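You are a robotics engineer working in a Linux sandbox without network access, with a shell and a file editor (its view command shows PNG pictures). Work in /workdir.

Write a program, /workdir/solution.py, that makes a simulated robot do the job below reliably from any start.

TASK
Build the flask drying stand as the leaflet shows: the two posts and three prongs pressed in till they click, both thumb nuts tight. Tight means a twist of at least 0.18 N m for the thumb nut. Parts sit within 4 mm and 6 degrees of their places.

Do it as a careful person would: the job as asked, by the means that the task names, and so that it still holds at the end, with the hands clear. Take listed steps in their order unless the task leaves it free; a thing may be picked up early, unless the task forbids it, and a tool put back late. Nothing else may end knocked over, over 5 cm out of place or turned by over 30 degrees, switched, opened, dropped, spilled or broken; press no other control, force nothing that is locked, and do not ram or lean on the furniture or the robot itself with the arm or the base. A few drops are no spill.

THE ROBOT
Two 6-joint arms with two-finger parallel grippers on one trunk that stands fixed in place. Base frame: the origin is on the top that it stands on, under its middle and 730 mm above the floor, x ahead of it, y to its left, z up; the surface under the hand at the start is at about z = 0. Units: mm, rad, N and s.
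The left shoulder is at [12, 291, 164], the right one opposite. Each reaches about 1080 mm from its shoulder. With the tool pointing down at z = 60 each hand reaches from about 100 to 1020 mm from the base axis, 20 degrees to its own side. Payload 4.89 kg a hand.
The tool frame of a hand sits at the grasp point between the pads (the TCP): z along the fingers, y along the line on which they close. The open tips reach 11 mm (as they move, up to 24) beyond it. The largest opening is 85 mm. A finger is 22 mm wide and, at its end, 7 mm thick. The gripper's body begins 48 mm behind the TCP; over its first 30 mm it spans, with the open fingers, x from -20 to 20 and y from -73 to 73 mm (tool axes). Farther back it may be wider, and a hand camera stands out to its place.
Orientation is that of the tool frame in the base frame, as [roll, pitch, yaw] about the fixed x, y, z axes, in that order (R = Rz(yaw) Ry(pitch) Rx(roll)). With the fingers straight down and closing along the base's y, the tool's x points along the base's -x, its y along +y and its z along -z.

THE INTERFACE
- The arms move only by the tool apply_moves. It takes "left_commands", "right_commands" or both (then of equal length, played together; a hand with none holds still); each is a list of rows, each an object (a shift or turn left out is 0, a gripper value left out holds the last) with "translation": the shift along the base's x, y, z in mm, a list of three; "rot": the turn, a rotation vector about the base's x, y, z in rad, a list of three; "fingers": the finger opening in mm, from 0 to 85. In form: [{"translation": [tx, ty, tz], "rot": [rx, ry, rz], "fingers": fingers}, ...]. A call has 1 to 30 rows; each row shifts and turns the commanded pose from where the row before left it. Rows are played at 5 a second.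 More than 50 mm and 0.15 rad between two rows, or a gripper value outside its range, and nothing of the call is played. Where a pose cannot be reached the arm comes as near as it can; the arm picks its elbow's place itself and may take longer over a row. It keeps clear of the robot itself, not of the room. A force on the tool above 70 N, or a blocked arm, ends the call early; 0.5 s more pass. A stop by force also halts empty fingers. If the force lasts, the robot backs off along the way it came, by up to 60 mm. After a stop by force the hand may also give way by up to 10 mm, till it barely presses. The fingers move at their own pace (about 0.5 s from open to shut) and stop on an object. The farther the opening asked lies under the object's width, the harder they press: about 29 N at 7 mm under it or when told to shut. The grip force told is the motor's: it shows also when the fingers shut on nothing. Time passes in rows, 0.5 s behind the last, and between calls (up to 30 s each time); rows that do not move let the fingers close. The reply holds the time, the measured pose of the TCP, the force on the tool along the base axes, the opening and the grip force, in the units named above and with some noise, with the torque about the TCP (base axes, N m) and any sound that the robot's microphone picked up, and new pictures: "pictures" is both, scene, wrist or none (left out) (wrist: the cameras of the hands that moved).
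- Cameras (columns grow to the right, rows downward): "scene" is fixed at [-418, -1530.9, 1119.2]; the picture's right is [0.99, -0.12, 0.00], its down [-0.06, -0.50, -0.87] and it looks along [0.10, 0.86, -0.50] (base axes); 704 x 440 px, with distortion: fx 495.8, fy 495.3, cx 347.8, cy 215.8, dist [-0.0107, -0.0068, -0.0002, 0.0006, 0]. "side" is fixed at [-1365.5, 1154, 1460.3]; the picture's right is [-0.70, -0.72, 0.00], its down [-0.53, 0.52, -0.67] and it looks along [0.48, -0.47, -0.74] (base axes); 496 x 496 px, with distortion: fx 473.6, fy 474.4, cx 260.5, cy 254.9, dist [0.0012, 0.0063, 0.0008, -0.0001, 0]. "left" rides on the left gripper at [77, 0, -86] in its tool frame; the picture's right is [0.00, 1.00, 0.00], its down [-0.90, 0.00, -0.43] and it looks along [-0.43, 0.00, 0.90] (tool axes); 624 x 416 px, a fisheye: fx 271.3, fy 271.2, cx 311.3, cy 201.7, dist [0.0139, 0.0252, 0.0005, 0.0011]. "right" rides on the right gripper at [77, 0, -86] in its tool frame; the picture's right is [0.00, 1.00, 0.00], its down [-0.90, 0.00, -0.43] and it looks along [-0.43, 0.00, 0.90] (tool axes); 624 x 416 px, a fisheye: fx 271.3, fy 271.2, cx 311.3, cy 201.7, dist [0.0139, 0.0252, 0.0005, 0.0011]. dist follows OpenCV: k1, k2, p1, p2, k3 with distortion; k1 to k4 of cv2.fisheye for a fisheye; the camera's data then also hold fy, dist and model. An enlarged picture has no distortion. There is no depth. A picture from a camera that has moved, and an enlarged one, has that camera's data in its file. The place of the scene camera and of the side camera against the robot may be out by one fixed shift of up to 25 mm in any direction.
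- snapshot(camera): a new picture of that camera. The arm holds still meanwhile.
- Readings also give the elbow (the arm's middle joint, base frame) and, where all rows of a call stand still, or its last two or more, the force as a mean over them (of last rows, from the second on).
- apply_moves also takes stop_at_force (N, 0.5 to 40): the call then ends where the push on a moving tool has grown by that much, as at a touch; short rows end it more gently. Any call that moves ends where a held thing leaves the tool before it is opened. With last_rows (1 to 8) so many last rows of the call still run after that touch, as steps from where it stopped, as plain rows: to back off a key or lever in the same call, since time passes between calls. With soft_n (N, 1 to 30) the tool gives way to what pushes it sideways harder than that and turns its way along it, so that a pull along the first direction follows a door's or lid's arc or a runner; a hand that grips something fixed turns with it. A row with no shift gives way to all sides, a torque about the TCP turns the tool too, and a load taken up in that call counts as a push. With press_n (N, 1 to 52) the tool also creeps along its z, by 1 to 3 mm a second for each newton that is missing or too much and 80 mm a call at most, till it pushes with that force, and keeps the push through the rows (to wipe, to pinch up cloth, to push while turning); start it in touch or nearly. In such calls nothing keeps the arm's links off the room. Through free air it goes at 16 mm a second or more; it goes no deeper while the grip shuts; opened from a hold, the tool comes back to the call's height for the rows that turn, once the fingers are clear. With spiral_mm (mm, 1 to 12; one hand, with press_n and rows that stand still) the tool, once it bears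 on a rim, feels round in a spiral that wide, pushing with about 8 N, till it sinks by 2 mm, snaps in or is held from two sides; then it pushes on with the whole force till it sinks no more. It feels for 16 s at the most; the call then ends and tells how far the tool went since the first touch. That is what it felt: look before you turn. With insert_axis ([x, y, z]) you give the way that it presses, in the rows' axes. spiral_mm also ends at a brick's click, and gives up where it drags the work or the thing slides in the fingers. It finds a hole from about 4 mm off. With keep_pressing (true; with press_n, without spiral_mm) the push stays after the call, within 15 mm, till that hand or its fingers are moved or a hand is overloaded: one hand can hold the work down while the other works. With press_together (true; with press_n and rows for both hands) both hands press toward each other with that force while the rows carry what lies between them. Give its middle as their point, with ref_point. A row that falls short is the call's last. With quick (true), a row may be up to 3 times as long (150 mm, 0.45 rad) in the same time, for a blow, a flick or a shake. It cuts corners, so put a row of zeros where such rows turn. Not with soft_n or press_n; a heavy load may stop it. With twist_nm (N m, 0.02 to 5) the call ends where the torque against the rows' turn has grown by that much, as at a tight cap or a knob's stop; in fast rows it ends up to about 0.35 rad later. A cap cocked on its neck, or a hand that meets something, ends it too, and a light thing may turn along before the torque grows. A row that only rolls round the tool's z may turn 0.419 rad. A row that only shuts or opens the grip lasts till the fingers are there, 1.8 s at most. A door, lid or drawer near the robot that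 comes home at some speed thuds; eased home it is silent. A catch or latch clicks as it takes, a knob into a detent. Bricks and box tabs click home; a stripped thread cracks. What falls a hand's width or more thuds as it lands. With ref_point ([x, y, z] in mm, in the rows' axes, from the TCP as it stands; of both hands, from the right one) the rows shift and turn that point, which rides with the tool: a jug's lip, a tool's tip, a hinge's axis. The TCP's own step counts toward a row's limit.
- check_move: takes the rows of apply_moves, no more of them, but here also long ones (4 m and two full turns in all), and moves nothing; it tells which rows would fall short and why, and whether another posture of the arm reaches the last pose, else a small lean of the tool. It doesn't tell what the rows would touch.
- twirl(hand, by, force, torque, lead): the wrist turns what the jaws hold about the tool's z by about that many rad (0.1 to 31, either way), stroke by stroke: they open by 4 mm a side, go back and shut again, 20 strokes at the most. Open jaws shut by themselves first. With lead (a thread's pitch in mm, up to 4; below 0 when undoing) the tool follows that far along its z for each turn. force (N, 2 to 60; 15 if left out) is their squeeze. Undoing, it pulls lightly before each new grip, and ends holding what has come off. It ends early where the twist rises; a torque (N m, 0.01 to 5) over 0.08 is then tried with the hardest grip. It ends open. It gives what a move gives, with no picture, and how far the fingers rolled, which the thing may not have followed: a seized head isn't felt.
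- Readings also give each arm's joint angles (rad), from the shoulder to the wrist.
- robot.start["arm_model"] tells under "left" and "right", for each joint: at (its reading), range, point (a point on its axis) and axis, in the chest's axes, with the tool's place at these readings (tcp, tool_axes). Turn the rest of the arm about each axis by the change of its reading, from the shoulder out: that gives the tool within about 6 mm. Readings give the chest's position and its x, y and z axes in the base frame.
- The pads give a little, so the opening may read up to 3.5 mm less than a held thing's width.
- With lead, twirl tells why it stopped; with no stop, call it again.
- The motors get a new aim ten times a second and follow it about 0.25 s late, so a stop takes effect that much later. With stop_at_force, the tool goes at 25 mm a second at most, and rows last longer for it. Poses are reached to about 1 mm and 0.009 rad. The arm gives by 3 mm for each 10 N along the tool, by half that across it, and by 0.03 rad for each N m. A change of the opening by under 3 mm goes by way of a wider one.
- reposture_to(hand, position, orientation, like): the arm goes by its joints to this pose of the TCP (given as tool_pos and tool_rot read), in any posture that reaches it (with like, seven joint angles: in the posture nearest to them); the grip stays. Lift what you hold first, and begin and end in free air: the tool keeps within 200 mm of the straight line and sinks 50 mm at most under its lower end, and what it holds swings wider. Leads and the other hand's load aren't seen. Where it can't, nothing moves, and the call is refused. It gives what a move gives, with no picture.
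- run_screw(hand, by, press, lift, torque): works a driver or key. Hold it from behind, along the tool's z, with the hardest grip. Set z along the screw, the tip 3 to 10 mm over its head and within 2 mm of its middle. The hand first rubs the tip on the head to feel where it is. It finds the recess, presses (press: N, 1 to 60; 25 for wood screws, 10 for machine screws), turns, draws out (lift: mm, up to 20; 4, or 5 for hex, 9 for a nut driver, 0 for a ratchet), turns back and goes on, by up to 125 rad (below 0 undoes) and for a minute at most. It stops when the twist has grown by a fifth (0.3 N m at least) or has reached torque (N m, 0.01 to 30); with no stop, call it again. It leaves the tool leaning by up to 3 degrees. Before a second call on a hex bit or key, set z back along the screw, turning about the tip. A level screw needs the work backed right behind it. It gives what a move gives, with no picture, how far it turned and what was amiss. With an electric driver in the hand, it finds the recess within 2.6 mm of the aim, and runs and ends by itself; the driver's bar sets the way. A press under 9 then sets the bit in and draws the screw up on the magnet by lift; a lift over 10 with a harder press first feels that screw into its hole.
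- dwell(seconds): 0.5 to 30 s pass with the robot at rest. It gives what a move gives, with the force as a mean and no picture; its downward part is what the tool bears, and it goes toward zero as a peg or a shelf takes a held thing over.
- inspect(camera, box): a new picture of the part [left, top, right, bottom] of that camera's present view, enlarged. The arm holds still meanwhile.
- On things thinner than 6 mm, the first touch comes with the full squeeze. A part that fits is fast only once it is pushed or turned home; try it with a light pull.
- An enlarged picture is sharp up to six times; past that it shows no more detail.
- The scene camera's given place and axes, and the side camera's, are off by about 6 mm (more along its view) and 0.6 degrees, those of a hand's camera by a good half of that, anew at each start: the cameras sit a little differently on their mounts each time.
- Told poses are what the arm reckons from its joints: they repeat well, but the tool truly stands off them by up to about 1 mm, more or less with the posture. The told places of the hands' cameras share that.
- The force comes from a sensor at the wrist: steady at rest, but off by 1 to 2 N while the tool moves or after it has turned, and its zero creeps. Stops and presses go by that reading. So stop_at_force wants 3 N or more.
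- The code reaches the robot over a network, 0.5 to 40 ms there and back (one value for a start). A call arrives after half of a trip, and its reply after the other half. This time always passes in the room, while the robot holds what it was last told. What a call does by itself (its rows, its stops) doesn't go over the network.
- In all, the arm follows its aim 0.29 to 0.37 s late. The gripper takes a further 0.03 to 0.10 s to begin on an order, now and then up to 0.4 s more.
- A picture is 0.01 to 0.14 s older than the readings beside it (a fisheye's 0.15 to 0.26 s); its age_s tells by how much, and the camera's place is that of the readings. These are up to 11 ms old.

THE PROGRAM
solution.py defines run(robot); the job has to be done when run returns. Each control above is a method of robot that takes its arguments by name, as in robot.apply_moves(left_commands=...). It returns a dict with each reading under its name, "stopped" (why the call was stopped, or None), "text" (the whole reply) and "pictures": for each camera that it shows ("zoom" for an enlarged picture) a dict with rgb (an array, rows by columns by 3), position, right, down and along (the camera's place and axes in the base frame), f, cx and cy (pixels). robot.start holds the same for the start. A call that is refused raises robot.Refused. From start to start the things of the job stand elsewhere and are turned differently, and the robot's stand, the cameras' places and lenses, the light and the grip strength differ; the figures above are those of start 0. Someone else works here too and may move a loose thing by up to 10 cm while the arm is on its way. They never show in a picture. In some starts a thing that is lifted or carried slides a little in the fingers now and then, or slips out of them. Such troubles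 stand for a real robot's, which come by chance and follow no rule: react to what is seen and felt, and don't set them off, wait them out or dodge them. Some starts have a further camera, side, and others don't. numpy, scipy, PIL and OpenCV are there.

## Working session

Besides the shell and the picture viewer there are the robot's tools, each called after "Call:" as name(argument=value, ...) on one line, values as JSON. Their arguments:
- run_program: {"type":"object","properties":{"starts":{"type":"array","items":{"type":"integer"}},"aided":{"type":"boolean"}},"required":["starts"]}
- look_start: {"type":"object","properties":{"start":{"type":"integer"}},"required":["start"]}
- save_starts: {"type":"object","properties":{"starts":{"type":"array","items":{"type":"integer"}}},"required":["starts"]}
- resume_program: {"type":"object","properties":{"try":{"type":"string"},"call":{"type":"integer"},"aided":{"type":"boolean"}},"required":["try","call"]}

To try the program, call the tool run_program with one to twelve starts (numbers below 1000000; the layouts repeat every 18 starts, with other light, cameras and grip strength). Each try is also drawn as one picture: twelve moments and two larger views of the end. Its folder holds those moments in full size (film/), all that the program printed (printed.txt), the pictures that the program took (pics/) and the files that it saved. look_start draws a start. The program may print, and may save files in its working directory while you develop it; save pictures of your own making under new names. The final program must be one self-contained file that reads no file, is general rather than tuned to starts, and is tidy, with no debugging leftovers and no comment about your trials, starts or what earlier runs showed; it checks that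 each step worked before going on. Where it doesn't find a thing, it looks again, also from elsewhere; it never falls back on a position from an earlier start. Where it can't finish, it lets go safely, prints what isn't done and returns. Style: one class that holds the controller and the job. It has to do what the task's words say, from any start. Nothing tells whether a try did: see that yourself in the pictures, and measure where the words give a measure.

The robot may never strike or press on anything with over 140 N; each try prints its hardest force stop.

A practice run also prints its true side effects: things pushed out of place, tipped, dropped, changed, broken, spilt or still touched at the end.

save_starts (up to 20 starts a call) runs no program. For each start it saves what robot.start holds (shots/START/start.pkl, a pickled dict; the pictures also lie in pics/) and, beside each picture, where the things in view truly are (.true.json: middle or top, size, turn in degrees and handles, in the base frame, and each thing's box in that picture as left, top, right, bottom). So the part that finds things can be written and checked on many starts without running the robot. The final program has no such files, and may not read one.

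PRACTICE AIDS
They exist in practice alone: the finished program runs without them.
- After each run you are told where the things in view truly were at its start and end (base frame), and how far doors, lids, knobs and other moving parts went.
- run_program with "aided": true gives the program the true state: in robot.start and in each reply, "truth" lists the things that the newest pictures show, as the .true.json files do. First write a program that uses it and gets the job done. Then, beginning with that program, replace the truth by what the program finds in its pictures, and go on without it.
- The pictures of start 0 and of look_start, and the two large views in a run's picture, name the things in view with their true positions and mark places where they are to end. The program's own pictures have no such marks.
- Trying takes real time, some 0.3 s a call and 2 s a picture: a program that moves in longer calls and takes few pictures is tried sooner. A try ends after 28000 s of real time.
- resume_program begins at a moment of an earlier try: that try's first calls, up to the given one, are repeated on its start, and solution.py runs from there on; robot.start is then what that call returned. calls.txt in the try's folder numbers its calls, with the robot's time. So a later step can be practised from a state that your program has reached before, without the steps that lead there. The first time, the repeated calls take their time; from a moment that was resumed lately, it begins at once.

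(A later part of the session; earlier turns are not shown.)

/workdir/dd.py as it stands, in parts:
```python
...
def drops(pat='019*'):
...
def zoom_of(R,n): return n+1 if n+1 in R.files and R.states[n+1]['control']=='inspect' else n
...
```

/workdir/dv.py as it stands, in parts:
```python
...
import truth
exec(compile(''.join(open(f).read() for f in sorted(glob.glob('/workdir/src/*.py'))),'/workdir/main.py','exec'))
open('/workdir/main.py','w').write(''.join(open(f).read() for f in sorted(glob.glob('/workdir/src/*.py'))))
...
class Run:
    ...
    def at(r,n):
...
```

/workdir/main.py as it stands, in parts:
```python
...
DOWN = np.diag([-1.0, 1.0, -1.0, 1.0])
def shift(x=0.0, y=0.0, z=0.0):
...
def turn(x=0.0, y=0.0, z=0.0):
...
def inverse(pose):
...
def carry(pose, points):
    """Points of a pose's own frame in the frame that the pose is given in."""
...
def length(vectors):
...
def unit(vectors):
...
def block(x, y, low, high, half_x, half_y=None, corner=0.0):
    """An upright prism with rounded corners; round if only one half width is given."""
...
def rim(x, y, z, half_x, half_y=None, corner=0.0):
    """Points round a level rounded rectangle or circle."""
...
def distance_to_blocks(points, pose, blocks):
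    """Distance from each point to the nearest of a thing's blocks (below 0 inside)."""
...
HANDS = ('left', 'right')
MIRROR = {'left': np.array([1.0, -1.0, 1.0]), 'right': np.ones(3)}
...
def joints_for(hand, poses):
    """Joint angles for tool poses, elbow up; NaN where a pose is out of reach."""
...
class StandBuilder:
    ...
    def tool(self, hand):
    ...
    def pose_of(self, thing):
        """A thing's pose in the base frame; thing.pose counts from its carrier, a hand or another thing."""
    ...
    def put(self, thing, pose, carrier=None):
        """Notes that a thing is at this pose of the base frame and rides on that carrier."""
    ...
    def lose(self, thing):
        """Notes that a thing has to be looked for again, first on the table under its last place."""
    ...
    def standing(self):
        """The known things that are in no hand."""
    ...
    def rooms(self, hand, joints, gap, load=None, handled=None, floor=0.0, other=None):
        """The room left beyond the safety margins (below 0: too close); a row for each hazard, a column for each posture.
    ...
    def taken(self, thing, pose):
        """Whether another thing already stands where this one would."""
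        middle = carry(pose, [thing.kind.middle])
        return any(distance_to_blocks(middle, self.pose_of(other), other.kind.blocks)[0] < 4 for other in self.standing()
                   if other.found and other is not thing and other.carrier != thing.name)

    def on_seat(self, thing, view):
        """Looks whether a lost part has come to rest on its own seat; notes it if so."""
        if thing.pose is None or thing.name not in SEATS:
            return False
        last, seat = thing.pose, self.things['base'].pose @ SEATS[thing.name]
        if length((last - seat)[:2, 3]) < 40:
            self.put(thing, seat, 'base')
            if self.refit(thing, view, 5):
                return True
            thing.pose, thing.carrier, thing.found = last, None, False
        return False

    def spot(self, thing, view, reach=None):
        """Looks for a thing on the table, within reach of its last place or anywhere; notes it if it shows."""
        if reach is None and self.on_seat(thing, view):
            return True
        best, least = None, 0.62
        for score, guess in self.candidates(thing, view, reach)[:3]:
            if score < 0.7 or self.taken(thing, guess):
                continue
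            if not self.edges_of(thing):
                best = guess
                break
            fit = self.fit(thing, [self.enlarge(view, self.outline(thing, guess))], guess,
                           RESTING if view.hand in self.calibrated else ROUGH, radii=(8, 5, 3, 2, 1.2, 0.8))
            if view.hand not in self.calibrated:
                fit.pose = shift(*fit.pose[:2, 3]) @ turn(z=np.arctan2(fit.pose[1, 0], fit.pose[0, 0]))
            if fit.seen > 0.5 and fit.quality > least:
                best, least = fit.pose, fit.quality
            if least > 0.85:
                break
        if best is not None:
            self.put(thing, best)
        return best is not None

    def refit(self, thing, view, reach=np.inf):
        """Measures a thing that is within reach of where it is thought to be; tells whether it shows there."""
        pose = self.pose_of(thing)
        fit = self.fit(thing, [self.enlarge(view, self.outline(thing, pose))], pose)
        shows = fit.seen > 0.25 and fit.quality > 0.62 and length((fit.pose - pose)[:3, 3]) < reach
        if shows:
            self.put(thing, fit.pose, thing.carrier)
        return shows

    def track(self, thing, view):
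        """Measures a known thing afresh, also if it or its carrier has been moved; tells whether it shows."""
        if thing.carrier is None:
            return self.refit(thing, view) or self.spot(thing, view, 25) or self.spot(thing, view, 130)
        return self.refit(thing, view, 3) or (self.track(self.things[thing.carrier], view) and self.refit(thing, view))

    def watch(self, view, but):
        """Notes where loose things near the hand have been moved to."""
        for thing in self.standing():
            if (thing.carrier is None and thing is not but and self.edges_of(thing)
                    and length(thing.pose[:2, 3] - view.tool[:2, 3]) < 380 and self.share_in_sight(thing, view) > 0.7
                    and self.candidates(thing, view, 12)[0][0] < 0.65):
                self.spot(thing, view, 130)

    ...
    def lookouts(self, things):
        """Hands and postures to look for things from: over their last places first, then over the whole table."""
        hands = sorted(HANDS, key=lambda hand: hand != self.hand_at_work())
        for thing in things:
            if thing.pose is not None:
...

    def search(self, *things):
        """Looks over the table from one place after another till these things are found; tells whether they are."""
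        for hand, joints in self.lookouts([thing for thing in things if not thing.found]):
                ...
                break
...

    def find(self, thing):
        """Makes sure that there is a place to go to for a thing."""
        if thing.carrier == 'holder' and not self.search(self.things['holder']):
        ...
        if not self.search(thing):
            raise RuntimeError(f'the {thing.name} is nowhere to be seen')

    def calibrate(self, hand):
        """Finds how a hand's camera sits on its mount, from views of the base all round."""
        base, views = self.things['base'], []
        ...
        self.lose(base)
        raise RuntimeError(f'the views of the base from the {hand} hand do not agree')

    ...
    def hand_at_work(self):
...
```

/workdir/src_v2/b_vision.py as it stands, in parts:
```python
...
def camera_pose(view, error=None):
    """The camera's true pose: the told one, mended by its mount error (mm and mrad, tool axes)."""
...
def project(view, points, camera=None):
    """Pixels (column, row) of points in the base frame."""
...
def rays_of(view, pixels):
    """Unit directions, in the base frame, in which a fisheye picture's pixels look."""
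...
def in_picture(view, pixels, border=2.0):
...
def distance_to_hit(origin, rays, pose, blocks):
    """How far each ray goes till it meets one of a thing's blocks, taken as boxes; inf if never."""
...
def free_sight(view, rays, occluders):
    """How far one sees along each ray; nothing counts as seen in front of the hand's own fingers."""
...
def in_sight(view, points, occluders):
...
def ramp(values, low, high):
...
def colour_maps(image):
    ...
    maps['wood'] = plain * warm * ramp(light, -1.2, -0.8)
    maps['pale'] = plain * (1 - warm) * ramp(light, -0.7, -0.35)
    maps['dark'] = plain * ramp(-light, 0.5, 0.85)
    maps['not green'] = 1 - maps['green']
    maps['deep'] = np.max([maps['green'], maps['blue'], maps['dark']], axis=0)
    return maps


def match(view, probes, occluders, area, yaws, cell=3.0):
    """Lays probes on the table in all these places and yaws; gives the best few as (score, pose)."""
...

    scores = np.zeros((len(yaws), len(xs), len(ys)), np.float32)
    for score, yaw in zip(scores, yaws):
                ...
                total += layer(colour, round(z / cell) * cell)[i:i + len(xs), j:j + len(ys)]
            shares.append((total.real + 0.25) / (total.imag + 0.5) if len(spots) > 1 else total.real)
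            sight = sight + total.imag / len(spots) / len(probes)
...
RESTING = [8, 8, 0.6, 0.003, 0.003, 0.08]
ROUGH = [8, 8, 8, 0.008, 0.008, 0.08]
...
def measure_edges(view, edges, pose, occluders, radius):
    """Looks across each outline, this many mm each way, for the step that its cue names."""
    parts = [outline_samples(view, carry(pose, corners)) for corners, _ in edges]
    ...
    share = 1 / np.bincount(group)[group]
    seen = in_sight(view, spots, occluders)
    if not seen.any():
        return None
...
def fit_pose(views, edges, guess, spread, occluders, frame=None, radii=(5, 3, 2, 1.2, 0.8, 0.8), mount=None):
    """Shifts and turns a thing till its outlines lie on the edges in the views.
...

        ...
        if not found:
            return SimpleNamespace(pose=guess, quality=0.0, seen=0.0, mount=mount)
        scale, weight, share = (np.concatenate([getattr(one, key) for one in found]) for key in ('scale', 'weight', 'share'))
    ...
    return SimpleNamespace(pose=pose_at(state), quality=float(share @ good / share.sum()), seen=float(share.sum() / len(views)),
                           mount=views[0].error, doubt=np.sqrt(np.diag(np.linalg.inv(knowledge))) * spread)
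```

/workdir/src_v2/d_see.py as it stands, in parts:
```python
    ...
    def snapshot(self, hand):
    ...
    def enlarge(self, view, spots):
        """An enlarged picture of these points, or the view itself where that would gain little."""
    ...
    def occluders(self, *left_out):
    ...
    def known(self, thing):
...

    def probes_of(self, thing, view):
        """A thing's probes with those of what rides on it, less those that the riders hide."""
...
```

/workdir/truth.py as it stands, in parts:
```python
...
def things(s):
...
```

View /workdir/v/b.png

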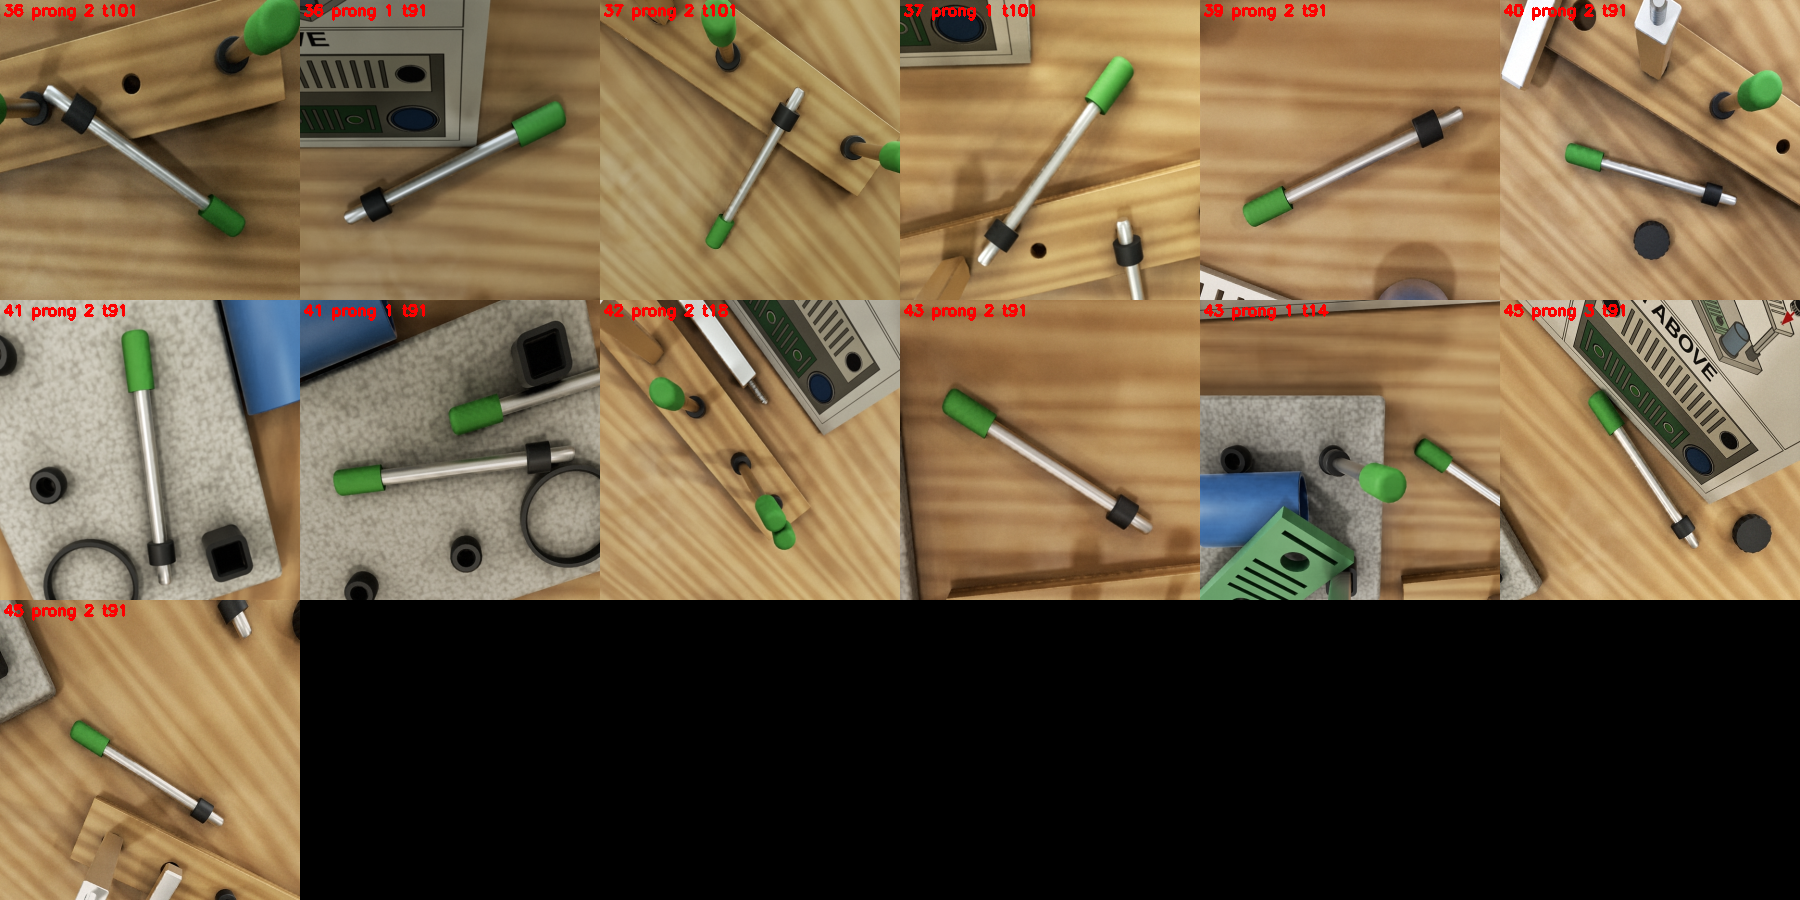

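View /workdir/v/a.png

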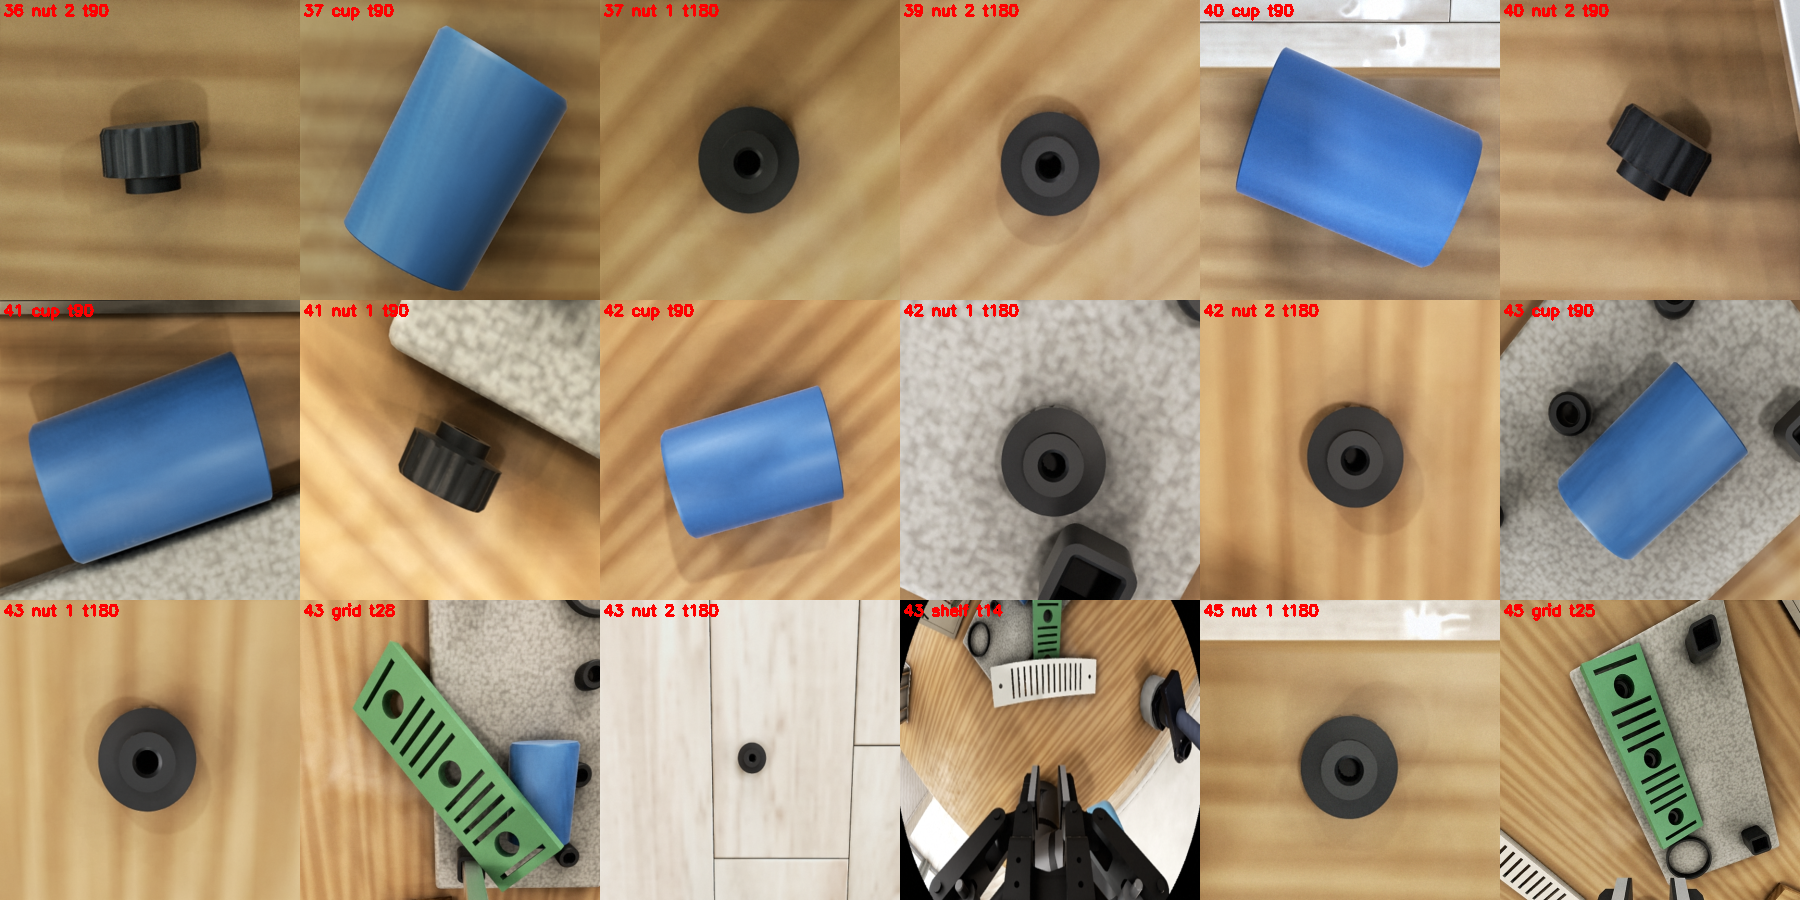

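```bash
cd /workdir && cat > src/b_parts.py <<'E'


# ---------------------------------------------------------------- the things of the job
#
# Each kind has its origin under its middle, z up as it stands in the finished stand.
# blocks: its bulk. turns: its symmetry about z. width, spots: where the pads take it.
# lead_in: how far above its seat it meets the stand. push: the force that seats it.
# held: its outlines as seen in the hand. looks: how it shows from above when it stands
# upright, lies on its side (its -x upward) or stands on its head.

UPRIGHT, LYING, UPSIDE_DOWN = 1, 0, -1


def attitude(pose):
    return round(0.7 * pose[2, 2])


def points(xs, ys, zs):
    return np.array(list(product(xs, ys, zs)), float)


def hull(*rims):
    return np.vstack(rims)


def look(probes, around, edges=(), leans=(), sway=(0.01, 0.01)):
    """probes: groups of points that show a colour; around: the same for what lies beside the thing.

    edges: convex outlines, each with the cue that tells its inside from its outside.
    leans: turns about x and y in which it may come to rest on other things; sway: its scatter about these.
    """
    return SimpleNamespace(probes=probes, around=around, edges=list(edges), leans=[(0, 0), *leans], sway=sway)


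def kind(blocks, looks, held=(), turns=1, **handling):
    corners = np.vstack([rim(x, y, z, a, b, corner) for x, y, low, high, a, b, corner in blocks for z in (low, high)])
    return SimpleNamespace(blocks=blocks, looks=looks, held=list(held or looks[UPRIGHT].edges), turns=turns, corners=corners,
                           middle=(corners.min(axis=0) + corners.max(axis=0)) / 2, **handling)


def beside(colour, half_x, half_y, z):
    """Probes along the four sides of a level rectangle."""
    shares = np.array([-0.6, 0, 0.6])
    return [(colour, np.vstack([points(half_x * shares, [-half_y, half_y], [z]), points([-half_x, half_x], half_y * shares, [z])]))]


SQUARE_SOCKETS = ((-100, 45), (100, 45))
ROUND_SOCKETS = ((-95, -36), (-30, -36), (35, -36))
RING = (97, -36)
PLATE_TOP = 24.0
PLATE_LEANS = dict(leans=[(0, 0.22), (0, 0.44), (0.4, 0)], sway=(0.2, 0.15))
PLATE_SPOTS = [(x, 0, 5) for x in (0, -30, 30, -60, 60)]
CUP_WALL, CUP_MOUTH = hull(rim(0, 0, 0.5, 24), rim(0, 0, 69.6, 24)), rim(0, 0, 69.6, 21)
KNURL, HUB = hull(rim(0, 0, 5, 13.7), rim(0, 0, 17.4, 13.7)), hull(rim(0, 0, 0, 7.7), rim(0, 0, 5, 7.7))
STUD = hull(rim(0, 0, 125, 2.9), rim(0, 0, 144.5, 2.9), rim(0, 0, 146, 2))
PRONG_TIP = hull(rim(0, 0, 102, 6.5), *[rim(0, 0, 124.5 + 4 * np.sin(angle), 2.5 + 4 * np.cos(angle))
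                                       for angle in np.linspace(0, np.pi / 2, 5)])
COLLAR, ROD = hull(rim(0, 0, 12.7, 7.7), rim(0, 0, 24, 7.7), rim(0, 0, 25, 6.7)), hull(rim(0, 0, 25, 4), rim(0, 0, 102, 4))
LEAFLET_FACE = shift(y=-94) @ turn(x=-0.47)

KINDS = {
    'leaflet': kind(
        [block(0, z / 4, 0, z + 30, 212, 98 - z / 4) for z in range(0, 265, 30)],
        {UPRIGHT: look(
            [('pale', carry(LEAFLET_FACE, points(xs, [0], zs)))
             for xs, zs in ((range(-190, 60, 38), [10]), ([-200], [30, 70, 110]), ([200], [30, 70, 110]),
                            (range(-150, 151, 50), [70, 110, 150]))]
            + [('deep', carry(LEAFLET_FACE, points([98, 118, 138, 158], [0], [26, 40])))],
            [('wood', points(range(-190, 191, 38), [-108], [0]))]
            + [('wood', points([x], [-98, -90, -82], [0])) for x in (-226, 226)])}),
    'base': kind(
        [block(0, 0, 0, PLATE_TOP, 130, 75, 3), block(*RING, 0, 33, 28)]
        + [block(x, y, 0, 52, 11.2, 11.2, 5) for x, y in SQUARE_SOCKETS]
        + [block(x, y, 0, 40, 8.9) for x, y in ROUND_SOCKETS],
        {UPRIGHT: look(
            [('pale', np.vstack([points([-65, -20, 20, 65], [8, 35, 66], [24]), points([-121, 121], [8], [24]),
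                                 points([-120, -62, 2, 60], [-67], [24])])),
             ('dark', np.array([[x, y, 42] for x, y in SQUARE_SOCKETS] + [[x, y, 33] for x, y in ROUND_SOCKETS], float))],
            beside('wood', 144.5, 89.5, 10),
            [(hull(*[rim(x, y, z, 11.15, 11.15, 5) for z in (24, 52)]), 'dark') for x, y in SQUARE_SOCKETS]
            + [(hull(rim(x, y, 24, 8.9), rim(x, y, 38.3, 8.9), rim(x, y, 39.8, 7.9)), 'dark') for x, y in ROUND_SOCKETS]
            + [(hull(rim(*RING, 24, 28), rim(*RING, 33, 28)), 'dark'),
               (hull(*[rim(0, 0, z, 130, 75, 2) for z in (1, 23.5)]), 'cool')])}),
    'holder': kind(
        [block(0, 0, 0, 19, 125, 25)],
        {UPRIGHT: look([], [('not green', np.vstack([rim(x, 0, 122, 24)[::6] for x in (0, 50, 100)]))])}),
    'grid': kind(
        [block(0, 0, 0, 10, 91, 28)],
        {UPRIGHT: look(
            [('green', np.vstack([points([-65, 0, 65], [-19, 19], [10]), points([-87, -32, 32, 87], [-24, 24], [10])]))],
            beside('not green', 100.5, 37.5, 5),
            [(hull(rim(0, 0, 0, 91, 28), rim(0, 0, 10, 91, 28)), 'green')]
            + [(rim(x, 0, 10, 9.45), 'gap in green') for x in (-65, 0, 65)], **PLATE_LEANS)},
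        turns=2, width=56, spots=PLATE_SPOTS, lead_in=16, push=6),
    'shelf': kind(
        [block(0, 0, 0, 10, 118, 28)],
        {UPRIGHT: look(
            [('pale', np.vstack([points([-111, -88, 88, 111], [-20, 20], [10]), points([-44, 0, 44], [-24, 24], [10])]))],
            beside('wood', 127.5, 37.5, 5),
            [(rim(0, 0, 10, 118, 28), 'white')] + [(rim(x, 0, 9.8, 3.5), 'gap in white') for x in (-100, 100)]
            + [(rim(12.5 * k, 0, 10, 1.9, 20.8), 'gap in white') for k in (-6, -3, 0, 3, 6)], **PLATE_LEANS)},
        turns=2, width=56, spots=PLATE_SPOTS, lead_in=21, push=6),
    'cup': kind(
        [block(0, 0, 0, 70, 24)],
        {UPRIGHT: look([('blue', rim(0, 0, 68, 20)[::4]), ('deep', points([-10, 10], [-10, 10], [50, 66]))],
                       beside('not blue', 38.5, 38.5, 10), [(rim(0, 0, 69.6, 24), 'blue'), (CUP_MOUTH, 'gap in white')]),
         LYING: look([('blue', points([0], [-19, 0, 19], [5, 35, 65]))],
                     [('not blue', np.vstack([points([0], [-32, 32], [10, 35, 60]), points([0], [-15, 15], [-12, 82])]))],
                     [(CUP_WALL, 'blue'), (CUP_MOUTH, 'gap in white')], [(0, 0.35), (0, -0.35)], (0.01, 0.15)),
         UPSIDE_DOWN: look([('blue', np.vstack([rim(0, 0, 2, 20)[::4], [[0, 0, 2]]]))],
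                           beside('not blue', 38.5, 38.5, 60), [(CUP_WALL, 'blue')])},
        [(rim(0, 0, 69.6, 24), 'blue'), (CUP_MOUTH, 'gap in white'), (CUP_WALL, 'blue')],
        turns=12, width=48, spots=[(0, 0, 60), (0, 0, 40)], lead_in=9, push=6),
    'nut': kind(
        [block(0, 0, 0, 18, 14)],
        {UPRIGHT: look([('dark', np.vstack([rim(0, 0, 11, 10)[::6], [[0, 0, 11]]]))],
                       beside('not dark', 24, 24, 9), [(KNURL, 'dark')]),
         LYING: look([('dark', np.vstack([points([0], [-11, 0, 11], [8, 15]), points([0], [-4, 4], [2])]))],
                     [('not dark', np.vstack([points([0], [-20, 20], [5, 14]), points([0], [-9, 0, 9], [-6, 24])]))],
                     [(KNURL, 'dark'), (HUB, 'dark')]),
         UPSIDE_DOWN: look([('dark', np.vstack([rim(0, 0, 11, 10)[::6], [[0, 0, 11]]]))],
                           beside('not dark', 24, 24, 9), [(KNURL, 'dark'), (rim(0, 0, 0, 3.4), 'dark')])},
        turns=12, width=28, spots=[(0, 0, 10)], lead_in=5, push=5),
    'post': kind(
        [block(0, 0, 0, 125, 7, 7, 1), block(0, 0, 125, 146, 3)],
        {UPRIGHT: look([('steel', np.vstack([points([-4, 4], [-4, 4], [125]), [[0, 0, 132]]]))], beside('wood', 17, 17, 125),
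                       [(rim(0, 0, 125, 7, 7, 1), 'cool'), (np.maximum(STUD, [-3, -3, 131]), None)],
                       [(0, 0.3), (0.3, 0)], (0.12, 0.12)),
         LYING: look([('steel', points([-7], [-3, 3], [6, 35, 63, 90, 119])), ('steel', points([0], [0], [131, 136, 141]))],
                     [('wood', np.vstack([points([-3], [-16, 16], [15, 45, 75, 105]), points([0], [-9, 9], [135, 143]),
                                          points([0], [-3, 3], [-9])]))],
                     [(points([-7], [-6.5, 6.5], [0.5, 124.5]), 'cool'), (STUD, None)], [(0, 0.21), (0, -0.21)], (0.04, 0.12))},
        [(rim(0, 0, 125, 7, 7, 1), None), (STUD, None), (hull(rim(0, 0, 0, 7, 7, 1), rim(0, 0, 125, 7, 7, 1)), None)],
        turns=4, width=14, spots=[(0, 0, 110), (0, 0, 85), (0, 0, 60)], lead_in=28, push=12),
    'prong': kind(
        [block(0, 0, 0, 102, 4), block(0, 0, 12.7, 25, 7.7), block(0, 0, 102, 128.5, 6.5)],
        {UPRIGHT: look([('green', points([0], [0], [110, 116, 122])), ('dark', rim(0, 0, 20, 5)[::8])],
                       [('not green', rim(0, 0, 116, 24)[::6])], [(PRONG_TIP, 'green'), (COLLAR, 'dark')], [(0, 0.28)], (0.12, 0.12)),
         LYING: look([('green', points([0], [-3, 3], [107, 115, 123])), ('dark', points([0], [-3, 3], [16, 22])),
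                      ('steel', points([0], [0], range(35, 96, 15)))], [],
                     [(PRONG_TIP, 'green'), (COLLAR, 'dark'), (ROD, None)], [(0, 0.2), (0, -0.2)], (0.01, 0.12))},
        [(PRONG_TIP, None), (COLLAR, None), (ROD, None)],
        turns=12, width=13.5, spots=[(0, 0, 122), (0, 0, 130)], lead_in=13, push=10),
}

IN_HOLDER = {'post 1': shift(-100, 0, 5), 'post 2': shift(-50, 0, 5),
             'prong 1': shift(0, 0, 6), 'prong 2': shift(50, 0, 6), 'prong 3': shift(100, 0, 6)}
NAMES = ['leaflet', 'base', 'holder', 'grid', 'shelf', 'cup', 'nut 1', 'nut 2'] + list(IN_HOLDER)
SEATS = {'grid': shift(-30, -36, PLATE_TOP), 'cup': shift(*RING, PLATE_TOP),
         'post 1': shift(-100, 45, PLATE_TOP), 'post 2': shift(100, 45, PLATE_TOP), 'shelf': shift(0, 45, 149),
         'nut 1': shift(-100, 45, 159), 'nut 2': shift(100, 45, 159),
         'prong 1': shift(-95, -36, 27), 'prong 2': shift(-30, -36, 27), 'prong 3': shift(35, -36, 27)}
THREAD, STROKE, TIGHT, TWIST_AIM = 6.4, 2.6, 0.21, 0.3
ATTEMPTS = 10
SHIFT_STEP, TURN_STEP = 1.05, 0.0087
OPENING = 18.0
TILTS = np.radians(np.arange(-180, 180, 15))
LOOKOUTS = [(420, -150, 180), (400, -150, -90), (450, -400, -150), (330, -50, 90), (200, 200, 180), (400, -150, 0)]
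TABLE = (-220.0, 780.0, -720.0, 840.0)
TRAVEL_FLOOR = 195.0
UNSEEN_ZONES = {'leaflet': [block(600, 0, 0, 270, 190, 430)],
                'holder': [block(330, y, 0, 155, 100, 170) for y in (-440, 440)]}


def span(blocks):
    """Radius of a ball about a thing's origin that holds all its blocks."""
    return max(np.sqrt((abs(x) + a) ** 2 + (abs(y) + b) ** 2 + high ** 2) for x, y, _, high, a, b, _ in blocks)


def spheres_of(shape, pose):
    """Spheres (x, y, z, radius) that fill a thing at this pose."""
    spheres = []
    for x, y, low, high, half_x, half_y, _ in shape.blocks:
        half = np.array([half_x, half_y, (high - low) / 2])
        radius = half.min()
        axes = [np.linspace(radius - size, size - radius, 1 + int(np.ceil((size - radius) / max(radius, 9))))
                for size in half]
        middles = carry(pose, points(*axes) + [x, y, (low + high) / 2])
        spheres.append(np.c_[middles, np.full(len(middles), radius + 1)])
    return np.vstack(spheres)


def rest(shape, way, lean=(0, 0), height=0.0):
    """A thing's pose in this attitude and lean, its middle over the origin and its lowest point at that height."""
    pose = turn(*lean) @ turn(y=np.arccos(way)) @ shift(*-shape.middle)
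    return shift(z=height - carry(pose, shape.corners)[:, 2].min()) @ pose


def heading(shape, pose):
    """The level frame at a thing's middle, turned as the thing is from its rest."""
    level = pose @ turn(y=-np.arccos(attitude(pose)))
    return shift(*carry(pose, shape.middle)) @ turn(z=np.arctan2(level[1, 0], level[0, 0]))
E
python3 - <<'E'
def sub(f,a,b,c=1):
    t=open('/workdir/src/'+f).read(); assert a in t,(f,a); open('/workdir/src/'+f,'w').write(t.replace(a,b,c))
sub('b_vision.py',"""    maps['pale'] = plain * (1 - warm) * ramp(light, -0.7, -0.35)
    maps['dark'] = plain * ramp(-light, 0.5, 0.85)
    maps['not green'] = 1 - maps['green']
""","""    maps['steel'] = plain * (1 - warm)
    maps['pale'] = maps['steel'] * ramp(light, -0.7, -0.35)
    maps['dark'] = plain * ramp(-light, 0.5, 0.85)
    maps.update({'not ' + name: 1 - maps[name] for name in ('green', 'blue', 'dark')})
""")
t=open('/workdir/src/b_vision.py').read()
i=t.index("def match("); j=t.index("    scores = np.zeros((len(yaws)")
t=t[:i]+'''def depth_map(view, occluders):
    """How far one sees at every third pixel."""
    height, width = view.size
    pixels = np.stack(np.meshgrid(np.arange(0, width + 3, 3.0), np.arange(0, height + 3, 3.0)), axis=-1)
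    return free_sight(view, rays_of(view, pixels).reshape(-1, 3), occluders).reshape(pixels.shape[:2]).astype(np.float32)


def match(views, depths, probes, area, yaws, cell):
    """Lays probes on the table in all these places and yaws; gives the best few as (score, pose)."""
    reach = int(max(length(spots[:, :2]).max() for _, spots in probes) / cell) + 2
    xs, ys = (np.arange(low, high + cell, cell) for low, high in (area[:2], area[2:]))
    wide = [np.arange(-reach, len(axis) + reach) * cell + axis[0] for axis in (xs, ys)]
    levels, layers = {}, {}

    def sighting(view, depth, level):
        plane = np.stack(np.broadcast_arrays(wide[0][:, None], wide[1], level), axis=-1)
        pixels = project(view, plane).astype(np.float32)
        limit = cv2.remap(depth, pixels / 3, None, cv2.INTER_NEAREST)
        return view, pixels, in_picture(view, pixels) & (limit > length(plane - camera_pose(view)[:3, 3]) - 3)

    def layer(colour, level):
        """The colour at this height as the real part, whether it is in sight as the imaginary part."""
        if level not in levels:
            levels[level] = [sighting(view, depth, level) for view, depth in zip(views, depths)]
        if (colour, level) not in layers:
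            layers[colour, level] = sum((cv2.remap(view.colours[colour], pixels, None, cv2.INTER_LINEAR) + 1j) * seen
                                        for view, pixels, seen in levels[level]) / len(views)
        return layers[colour, level]

'''+t[j:]
open('/workdir/src/b_vision.py','w').write(t)
sub('b_vision.py',"shares.append((total.real + 0.25) / (total.imag + 0.5) if len(spots) > 1 else total.real)","shares.append((total.real + 0.25) / (total.imag + 0.5))")
sub('b_vision.py',"""    seen = in_sight(view, spots, occluders)
""","""    eye = carry(inverse(pose), camera_pose(view)[:3, 3])
    shown = np.array([np.ptp(corners[:, 2]) > 0 or unit(eye - corners.mean(axis=0))[2] * np.sign(corners[0, 2] - 1) > 0.1
                      for corners, _ in edges])
    seen = shown[group] & in_sight(view, spots, occluders)
""")
sub('b_vision.py','''    """Looks across each outline, this many mm each way, for the step that its cue names."""''',
'''    """Looks across each outline, this many mm each way, for the step that its cue names; end faces only from their front."""''')
sub('b_vision.py',"return SimpleNamespace(pose=guess, quality=0.0, seen=0.0, mount=mount)","return SimpleNamespace(pose=guess, quality=0.0, seen=0.0, evidence=0.0, mount=mount)")
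sub('b_vision.py',"""                           mount=views[0].error, doubt=np.sqrt(np.diag(np.linalg.inv(knowledge))) * spread)""",
"""                           evidence=float(share @ (good - 0.4)) * len(edges) / len(views), mount=views[0].error)""")
t=open('/workdir/src/d_see.py').read()
t=t[:t.index("    def probes_of")]+'''    def look_of(self, thing, pose):
        return thing.kind.looks.get(attitude(pose), thing.kind.looks[UPRIGHT])

    def probes_of(self, thing, pose, view):
        """A thing's probes with those of what rides on it, less those that the riders hide."""
        riders, own, groups = self.riders(thing), self.look_of(thing, pose), {}
        for part in [thing] + riders:
            for index, (colour, spots) in enumerate(own.probes + own.around if part is thing else part.kind.looks[UPRIGHT].probes):
                spots = spots if part is thing else carry(part.pose, spots)
                if riders and self.known(thing):
                    towards = carry(thing.pose, spots) - camera_pose(view)[:3, 3]
                    hits = [distance_to_hit(camera_pose(view)[:3, 3], unit(towards), self.pose_of(rider), rider.kind.blocks)
                            for rider in riders if rider is not part]
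                    spots = spots[np.min(hits + [length(towards)], axis=0) >= length(towards)]
                groups.setdefault((part.name.split()[0], index, colour), []).extend(spots)
        return [(key[2], carry(pose, spots)) for key, spots in groups.items() if len(spots) > 1]

    def edges_of(self, thing, pose):
        """A thing's outlines; the holder, wood on wood, is told by those of its pegs."""
        if thing.carrier in HANDS:
            return thing.kind.held
        return self.look_of(thing, pose).edges or [(carry(rider.pose, corners), cue) for rider in self.riders(thing)
                                                   for corners, cue in rider.kind.looks[UPRIGHT].edges]

    def hiders(self, thing):
        """What can hide a thing's outlines."""
        return self.occluders(thing, *(self.riders(thing) if thing.name == 'holder' else []))

    def candidates(self, thing, views, reach=None, rests=None):
        """Poses at which the views show a thing's colours, with their scores, best first.

        reach: how far from its last place to look. rests: the poses to lay on the table, if not the one that it had.
        """
        shape, area, found = thing.kind, TABLE, []
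        if reach is not None:
            x, y, _ = carry(thing.pose, shape.middle)
            area, rests = (x - reach, x + reach, y - reach, y + reach), rests or [shift(-x, -y) @ thing.pose]
        depths = [depth_map(view, self.occluders(thing, *self.riders(thing))) for view in views]
        for pose in rests or [np.eye(4)]:
            turns = shape.turns if abs(pose[2, 2]) > 0.999 else 1
            yaws = np.arange(0, 2 * np.pi / turns, np.radians(4.5)) if turns <= 4 else [0.0]
            if thing.name == 'leaflet':
                yaws = np.arange(-2.1, -1.0, 0.035)
            close = reach is not None and reach < 30
            if close and turns <= 4:
                yaws = np.arange(-3, 4) * 0.03
            cell = 2.0 if close else 4.0 if length(shape.corners - shape.middle).max() > 140 else 3.0
            found += [(score, place @ pose)
                      for score, place in match(views, depths, self.probes_of(thing, pose, views[0]), area, yaws, cell)]
        return sorted(found, key=lambda one: -one[0])
'''
open('/workdir/src/d_see.py','w').write(t)
E
cat > src/e_find.py <<'E'

    # ------------------------------------------------------------ finding

    def fit(self, thing, views, guess, spread=RESTING, **options):
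        options.setdefault('frame', heading(thing.kind, guess))
        return fit_pose(views, self.edges_of(thing, guess), guess, spread, self.hiders(thing), **options)

    def outline(self, thing, pose):
        return carry(pose, np.vstack([corners for corners, _ in self.edges_of(thing, pose)]))

    def share_in_sight(self, thing, view):
        return in_sight(view, self.outline(thing, self.pose_of(thing)), self.hiders(thing)).mean()

    def taken(self, thing, pose):
        """Whether another thing already stands where this one would."""
        middle = carry(pose, [thing.kind.middle])
        return any(distance_to_blocks(middle, self.pose_of(other), other.kind.blocks)[0] < 4 for other in self.standing()
                   if other.found and other is not thing and other.carrier != thing.name
                   and (thing.name, other.name) != ('grid', 'base'))

    def spot(self, thing, view, reach=None):
        """Looks for a thing on the table, within reach of its last place or anywhere; notes it if it shows."""
        best, least = None, 0.62
        for score, guess in self.candidates(thing, [view], reach)[:3]:
            if score < 0.7 or self.taken(thing, guess):
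                continue
            if not self.edges_of(thing, guess):
                best = guess
                break
            fit = self.fit(thing, [self.enlarge(view, self.outline(thing, guess))], guess,
                           RESTING if view.hand in self.calibrated else ROUGH, radii=(8, 5, 3, 2, 1.2, 0.8))
            if view.hand not in self.calibrated:
                fit.pose = shift(*fit.pose[:2, 3]) @ turn(z=np.arctan2(fit.pose[1, 0], fit.pose[0, 0]))
            if fit.seen > 0.4 and fit.quality > least:
                best, least = fit.pose, fit.quality
            if least > 0.85:
                break
        if best is not None:
            self.put(thing, best)
        return best is not None

    def refit(self, thing, view, reach=np.inf):
        """Measures a thing that is within reach of where it is thought to be; tells whether it shows there."""
        pose = self.pose_of(thing)
        fit = self.fit(thing, [self.enlarge(view, self.outline(thing, pose))], pose)
        shows = fit.seen > 0.25 and fit.quality > 0.58 and length((fit.pose - pose)[:3, 3]) < reach
        if shows:
            self.put(thing, fit.pose, thing.carrier)
        return shows

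    def track(self, thing, view):
        """Measures a known thing afresh, also if it or its carrier has been moved; tells whether it shows."""
        if thing.carrier is None:
            return self.refit(thing, view) or self.spot(thing, view, 25) or self.spot(thing, view, 130)
        return self.refit(thing, view, 3) or (self.track(self.things[thing.carrier], view) and self.refit(thing, view))

    def watch(self, view, but):
        """Notes where loose things near the hand have been moved to."""
        for thing in self.standing():
            if (thing.carrier is None and thing.found and thing is not but and self.edges_of(thing, thing.pose)
                    and length(thing.pose[:2, 3] - view.tool[:2, 3]) < 380 and self.share_in_sight(thing, view) > 0.7
                    and self.candidates(thing, [view], 12)[0][0] < 0.65):
                self.spot(thing, view, 130)

    def views_over(self, hand, place, heights, offset=-45):
        """Postures, a turn apart all round, from which the hand's camera looks down on a place; more aslant with more offset."""
        poses = np.array([shift(*place[:2], heights[index % len(heights)]) @ turn(z=index * np.pi / 4) @ DOWN @ shift(x=offset)
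                          for index in range(8)])
        postures = [joints for joints in joints_for(hand, poses) if self.rooms(hand, joints, 85).min() > 0]
        return sorted(postures, key=lambda joints: abs(joints[5] - np.copysign(3, self.joints(hand)[5])))

    def tour(self, hand, postures, count):
        """Takes pictures from this many of the postures, evenly spread."""
        for index in np.unique(np.linspace(0, len(postures) - 1, min(count, len(postures))).round()).astype(int):
            if self.reach(hand, [postures[index]]):
                yield self.snapshot(hand)

    def lookouts(self, things):
        """Hands and postures to look for things from: over their last places first, then over the whole table."""
        hands = sorted(HANDS, key=lambda hand: hand != self.hand_at_work())
        for thing in things:
            if thing.pose is not None:
                views = [(hand, joints) for hand in hands for joints in self.views_over(hand, thing.pose[:3, 3], [330])[::3]]
                yield from views[:3]
        for places, hand in product((LOOKOUTS[:2], LOOKOUTS[2:]), hands):
            for x, y, yaw in places:
                side = MIRROR[hand][1]
                yield hand, joints_for(hand, shift(x, side * y, 430) @ turn(z=side * np.radians(yaw)) @ DOWN)[0]

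    def on_seat(self, thing, view):
        """Looks whether a lost part has come to rest on its own seat; notes it if so."""
        last, seat = thing.pose, self.things['base'].pose @ SEATS[thing.name]
        if length((last - seat)[:2, 3]) < 40:
            self.put(thing, seat, 'base')
            if self.refit(thing, view, 4):
                return True
            thing.pose, thing.carrier, thing.found = last, None, False
        return False

    def loose_fit(self, thing, views, guess):
        """Fits a part that may rest at any height and aslant."""
        return self.fit(thing, views, guess, [8, 8, 8, *self.look_of(thing, guess).sway, 0.12], radii=(8, 5, 3, 2, 1.2, 0.8, 0.8))

    def resting_pose(self, thing, views, zooms):
        """How a fallen part rests near its noted place, by views from several sides; None if it is not there."""
        shape, fits = thing.kind, []
        for way, look in shape.looks.items():
            rests = [rest(shape, way, lean, height) for lean in look.leans for height in (0, 12, 24, 36)]
            for score, guess in self.candidates(thing, views, 45, rests)[:3]:
                pivot = heading(shape, guess)
                guesses = [guess, pivot @ turn(z=np.pi) @ inverse(pivot) @ guess][:1 + (way == LYING)]
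                fits += [self.loose_fit(thing, zooms, pose) for pose in guesses if score > 0.55]
        fits = [fit for fit in fits if fit.seen > 0.3 and fit.quality > 0.55 and not self.taken(thing, fit.pose)
                and carry(fit.pose, shape.corners)[:, 2].min() > -5]
        if not fits:
            return None
        best = max(fits, key=lambda fit: fit.evidence)
        pivot = heading(shape, best.pose)
        flat = shift(z=-pivot[2, 3]) @ pivot @ rest(shape, attitude(best.pose))
        if length(carry(flat, shape.corners) - carry(best.pose, shape.corners)).max() < 5:
            return self.fit(thing, zooms, flat).pose
        return best.pose

    def examine(self, thing, guess):
        """Looks at a place from several sides to learn how a fallen part rests there; tells whether it is there."""
        last, middle, views, zooms = thing.pose, carry(guess, thing.kind.middle), [], []
        box = np.vstack([carry(guess, thing.kind.corners) + step for step in points([-18, 18], [-18, 18], [0, 20])])
        for hand in sorted(HANDS, key=lambda hand: hand != self.hand_at_work()):
            for view in self.tour(hand, self.views_over(hand, middle, [260], 50)[:7], 4) if len(views) < 3 else ():
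                views.append(view)
                zooms.append(self.enlarge(view, box))
        thing.pose = guess
        pose, thing.pose = self.resting_pose(thing, views, zooms) if len(views) > 1 else None, last
        if pose is not None:
            self.put(thing, pose)
        return pose is not None

    def glimpse(self, thing, view, ruled_out):
        """The likeliest pose at which one view shows a fallen part, away from places that are ruled out; or None."""
        shape, fits = thing.kind, []
        rests = [rest(shape, way, lean, height) for way, look in shape.looks.items()
                 for lean in look.leans[:2] for height in (0, PLATE_TOP)]
        for score, guess in self.candidates(thing, [view], rests=rests):
            middle = carry(guess, shape.middle)
            if score > 0.6 and len(fits) < 12 and not self.taken(thing, guess) and all(
                    length(middle - place) > 40 for place in ruled_out):
                fit = self.loose_fit(thing, [view], guess)
                fits.append((score + fit.quality * (fit.seen > 0.3), guess))
        merit, guess = max(fits, key=lambda one: one[0], default=(0, None))
        return guess if merit > 1.25 else None

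    def search(self, *things):
        """Looks over the table from one place after another till these things are found; tells whether they are."""
        ruled_out = []
        for hand, joints in self.lookouts([thing for thing in things if not thing.found]):
            if all(thing.found for thing in things):
                break
            if self.reach(hand, [joints]):
                view = self.snapshot(hand)
                for thing in (thing for thing in things if not thing.found):
                    if thing.pose is None or thing.name not in SEATS:
                        self.spot(thing, view)
                    elif not self.on_seat(thing, view):
                        guess = self.glimpse(thing, view, ruled_out)
                        if guess is not None and not self.examine(thing, guess):
                            ruled_out.append(carry(guess, thing.kind.middle))
        return all(thing.found for thing in things)

    def find(self, thing):
        """Makes sure that there is a place to go to for a thing."""
        if thing.carrier == 'holder' and not self.search(self.things['holder']):
            self.lose(thing)
        if not self.search(thing):
            raise RuntimeError(f'the {thing.name} is nowhere to be seen')

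    def calibrate(self, hand):
        """Finds how a hand's camera sits on its mount, from views of the base all round."""
        base, views = self.things['base'], []
        self.find(base)
        for view in self.tour(hand, self.views_over(hand, base.pose[:3, 3], [235, 370]), 5):
            score, pose = self.candidates(base, [view], 130)[0]
            if score > 0.75:
                views = views if length((pose - base.pose)[:2, 3]) < 20 else []
                views.append(self.enlarge(view, self.outline(base, pose)))
                base.pose = pose
        if len(views) >= 3:
            fit = self.fit(base, views, base.pose, [8, 8, 0.2, 0.002, 0.002, 0.05], mount=np.zeros(6),
                           radii=(12, 10, 8, 5, 3, 2, 1.2, 0.8, 0.8))
            if fit.quality > 0.8:
                self.put(base, fit.pose)
                self.mount_error[hand] = fit.mount
                self.calibrated.add(hand)
                return
        self.lose(base)
        raise RuntimeError(f'the views of the base from the {hand} hand do not agree')
E
cat > d5.py <<'E'
# offline test of glimpse + resting_pose on the drop data
from dd import *
from multiprocessing import Pool
def tilt(P): return np.degrees(np.arccos(np.clip(P[2,2],-1,1)))
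ALL=[(R,x) for R,x in drops() if x['truth']['centre'][2]>0 and x['name'].split()[0] in sys.argv[1].split(',') and x['near']]
def one(i):
    R,x=ALL[i]; tr=x['truth']; out=[]; t0=time.time(); guess=None
    others=[np.array(y['truth']['centre']) for r,y in ALL if r is R and y['near'][0]<x['near'][0] and y['name'][:3]==x['name'][:3]]
    for n in x['far']+x['near'][:1]:
        s,v=R.at(n); th=s.things[x['name']]; g=s.glimpse(th,v,others)
        e=None if g is None else length(carry(g,th.kind.middle)-tr['centre']); out.append('-' if g is None else '%.0f'%e)
        if guess is None and g is not None and e<45: guess=g
    t1=time.time(); msg='%s %s true t%d z%d | glimpse %s %.1fs'%(R.dir[-2:],x['name'],tr['tilt'],tr['centre'][2],' '.join(out),(t1-t0)/len(out))
    if guess is None: return msg+' NOT SEEN'
    views=[R.at(n)[1] for n in x['near']+x['far'][:1]]; zooms=[R.at(zoom_of(R,n))[1] for n in x['near']]+views[-1:]
    th.pose=guess; P=s.resting_pose(th,views,zooms)
    if P is None: return msg+' NO POSE'
    d=carry(P,th.kind.middle)-tr['centre']; bad=length(d)>3 or abs(tilt(P)-tr['tilt'])>4
    return msg+' | d %s t%.0f %.1fs'%(d.round(1),tilt(P),time.time()-t1)+(' BAD' if bad else '')
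if __name__=='__main__':
    with Pool(2) as p:
        for m in p.imap(one,range(len(ALL))): print(m,flush=True)
E
python3 d5.py nut,cup
```

```text
36 cup true t0 z35 | glimpse 5 4 3 2.4s | d [-0.2  0.8 -0. ] t0 2.7s
36 nut 1 true t0 z33 | glimpse 2 3 3 1.2s | d [ 0.5  0.5 -4.2] t0 2.4s BAD
36 nut 2 true t90 z14 | glimpse 5 4 1 1.1s | d [0.7 0.7 1.3] t90 2.4s
37 cup true t90 z24 | glimpse 1 11 2 2.4s | d [ 0.3 -0.3  1.2] t90 2.7s
37 nut 1 true t180 z9 | glimpse 4 1 3 1.2s | d [1.  0.5 0.4] t180 2.4s
37 nut 2 true t0 z9 | glimpse 2 5 4 1.1s | d [ 1.2 -0.6 -0.2] t0 2.0s
39 cup true t0 z35 | glimpse 3 3 1 2.3s | d [0.  1.2 0.5] t0 2.8s
39 nut 1 true t0 z9 | glimpse 1 2 2 1.0s | d [ 0.   1.2 -0.2] t0 2.5s
39 nut 2 true t180 z9 | glimpse 1 2 3 1.1s | d [0.5 0.6 1.1] t180 2.1s
40 cup true t90 z24 | glimpse 3 - 0 2.2s | d [0.  0.9 0.2] t90 2.6s
40 nut 1 true t0 z9 | glimpse 2 3 4 1.2s | d [ 0.4 -0.6 -0.1] t0 2.4s
40 nut 2 true t90 z14 | glimpse 2 3 7 1.0s | d [ 0.7 -0.7 -0.2] t90 2.3s
41 cup true t90 z24 | glimpse 38 1 11 2.1s | d [-0.2 -0.6  0.5] t90 2.5s
41 nut 1 true t90 z14 | glimpse 189 5 183 0.9s NO POSE
41 nut 2 true t0 z9 | glimpse 2 5 3 1.0s | d [-0.4 -0.2 -0.1] t0 1.8s
42 cup true t90 z24 | glimpse 3 3 1 2.0s | d [-0.2 -0.3 -0.1] t90 2.3s
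42 nut 1 true t180 z33 | glimpse 2 3 1 1.0s | d [ 0.2 -0.2  3.1] t180 1.9s BAD
42 nut 2 true t180 z9 | glimpse 5 3 5 1.0s | d [-0.8 -0.7  0.7] t180 2.1s
43 cup true t90 z48 | glimpse 12 16 3 2.1s | d [1.5 0.2 0.1] t90 2.4s
43 nut 1 true t180 z9 | glimpse 5 7 4 1.0s | d [ 1.5 -0.3  0.7] t180 1.9s
45 cup true t0 z35 | glimpse 4 5 3 2.0s | d [ 0.6 -0.5  0.6] t0 2.4s
45 nut 1 true t180 z9 | glimpse 5 4 4 1.0s | d [ 1.3 -0.5 -0.3] t0 2.0s BAD
45 nut 2 true t0 z9 | glimpse 593 5 4 1.0s | d [ 1.  -0.  -0.2] t0 2.0s
```

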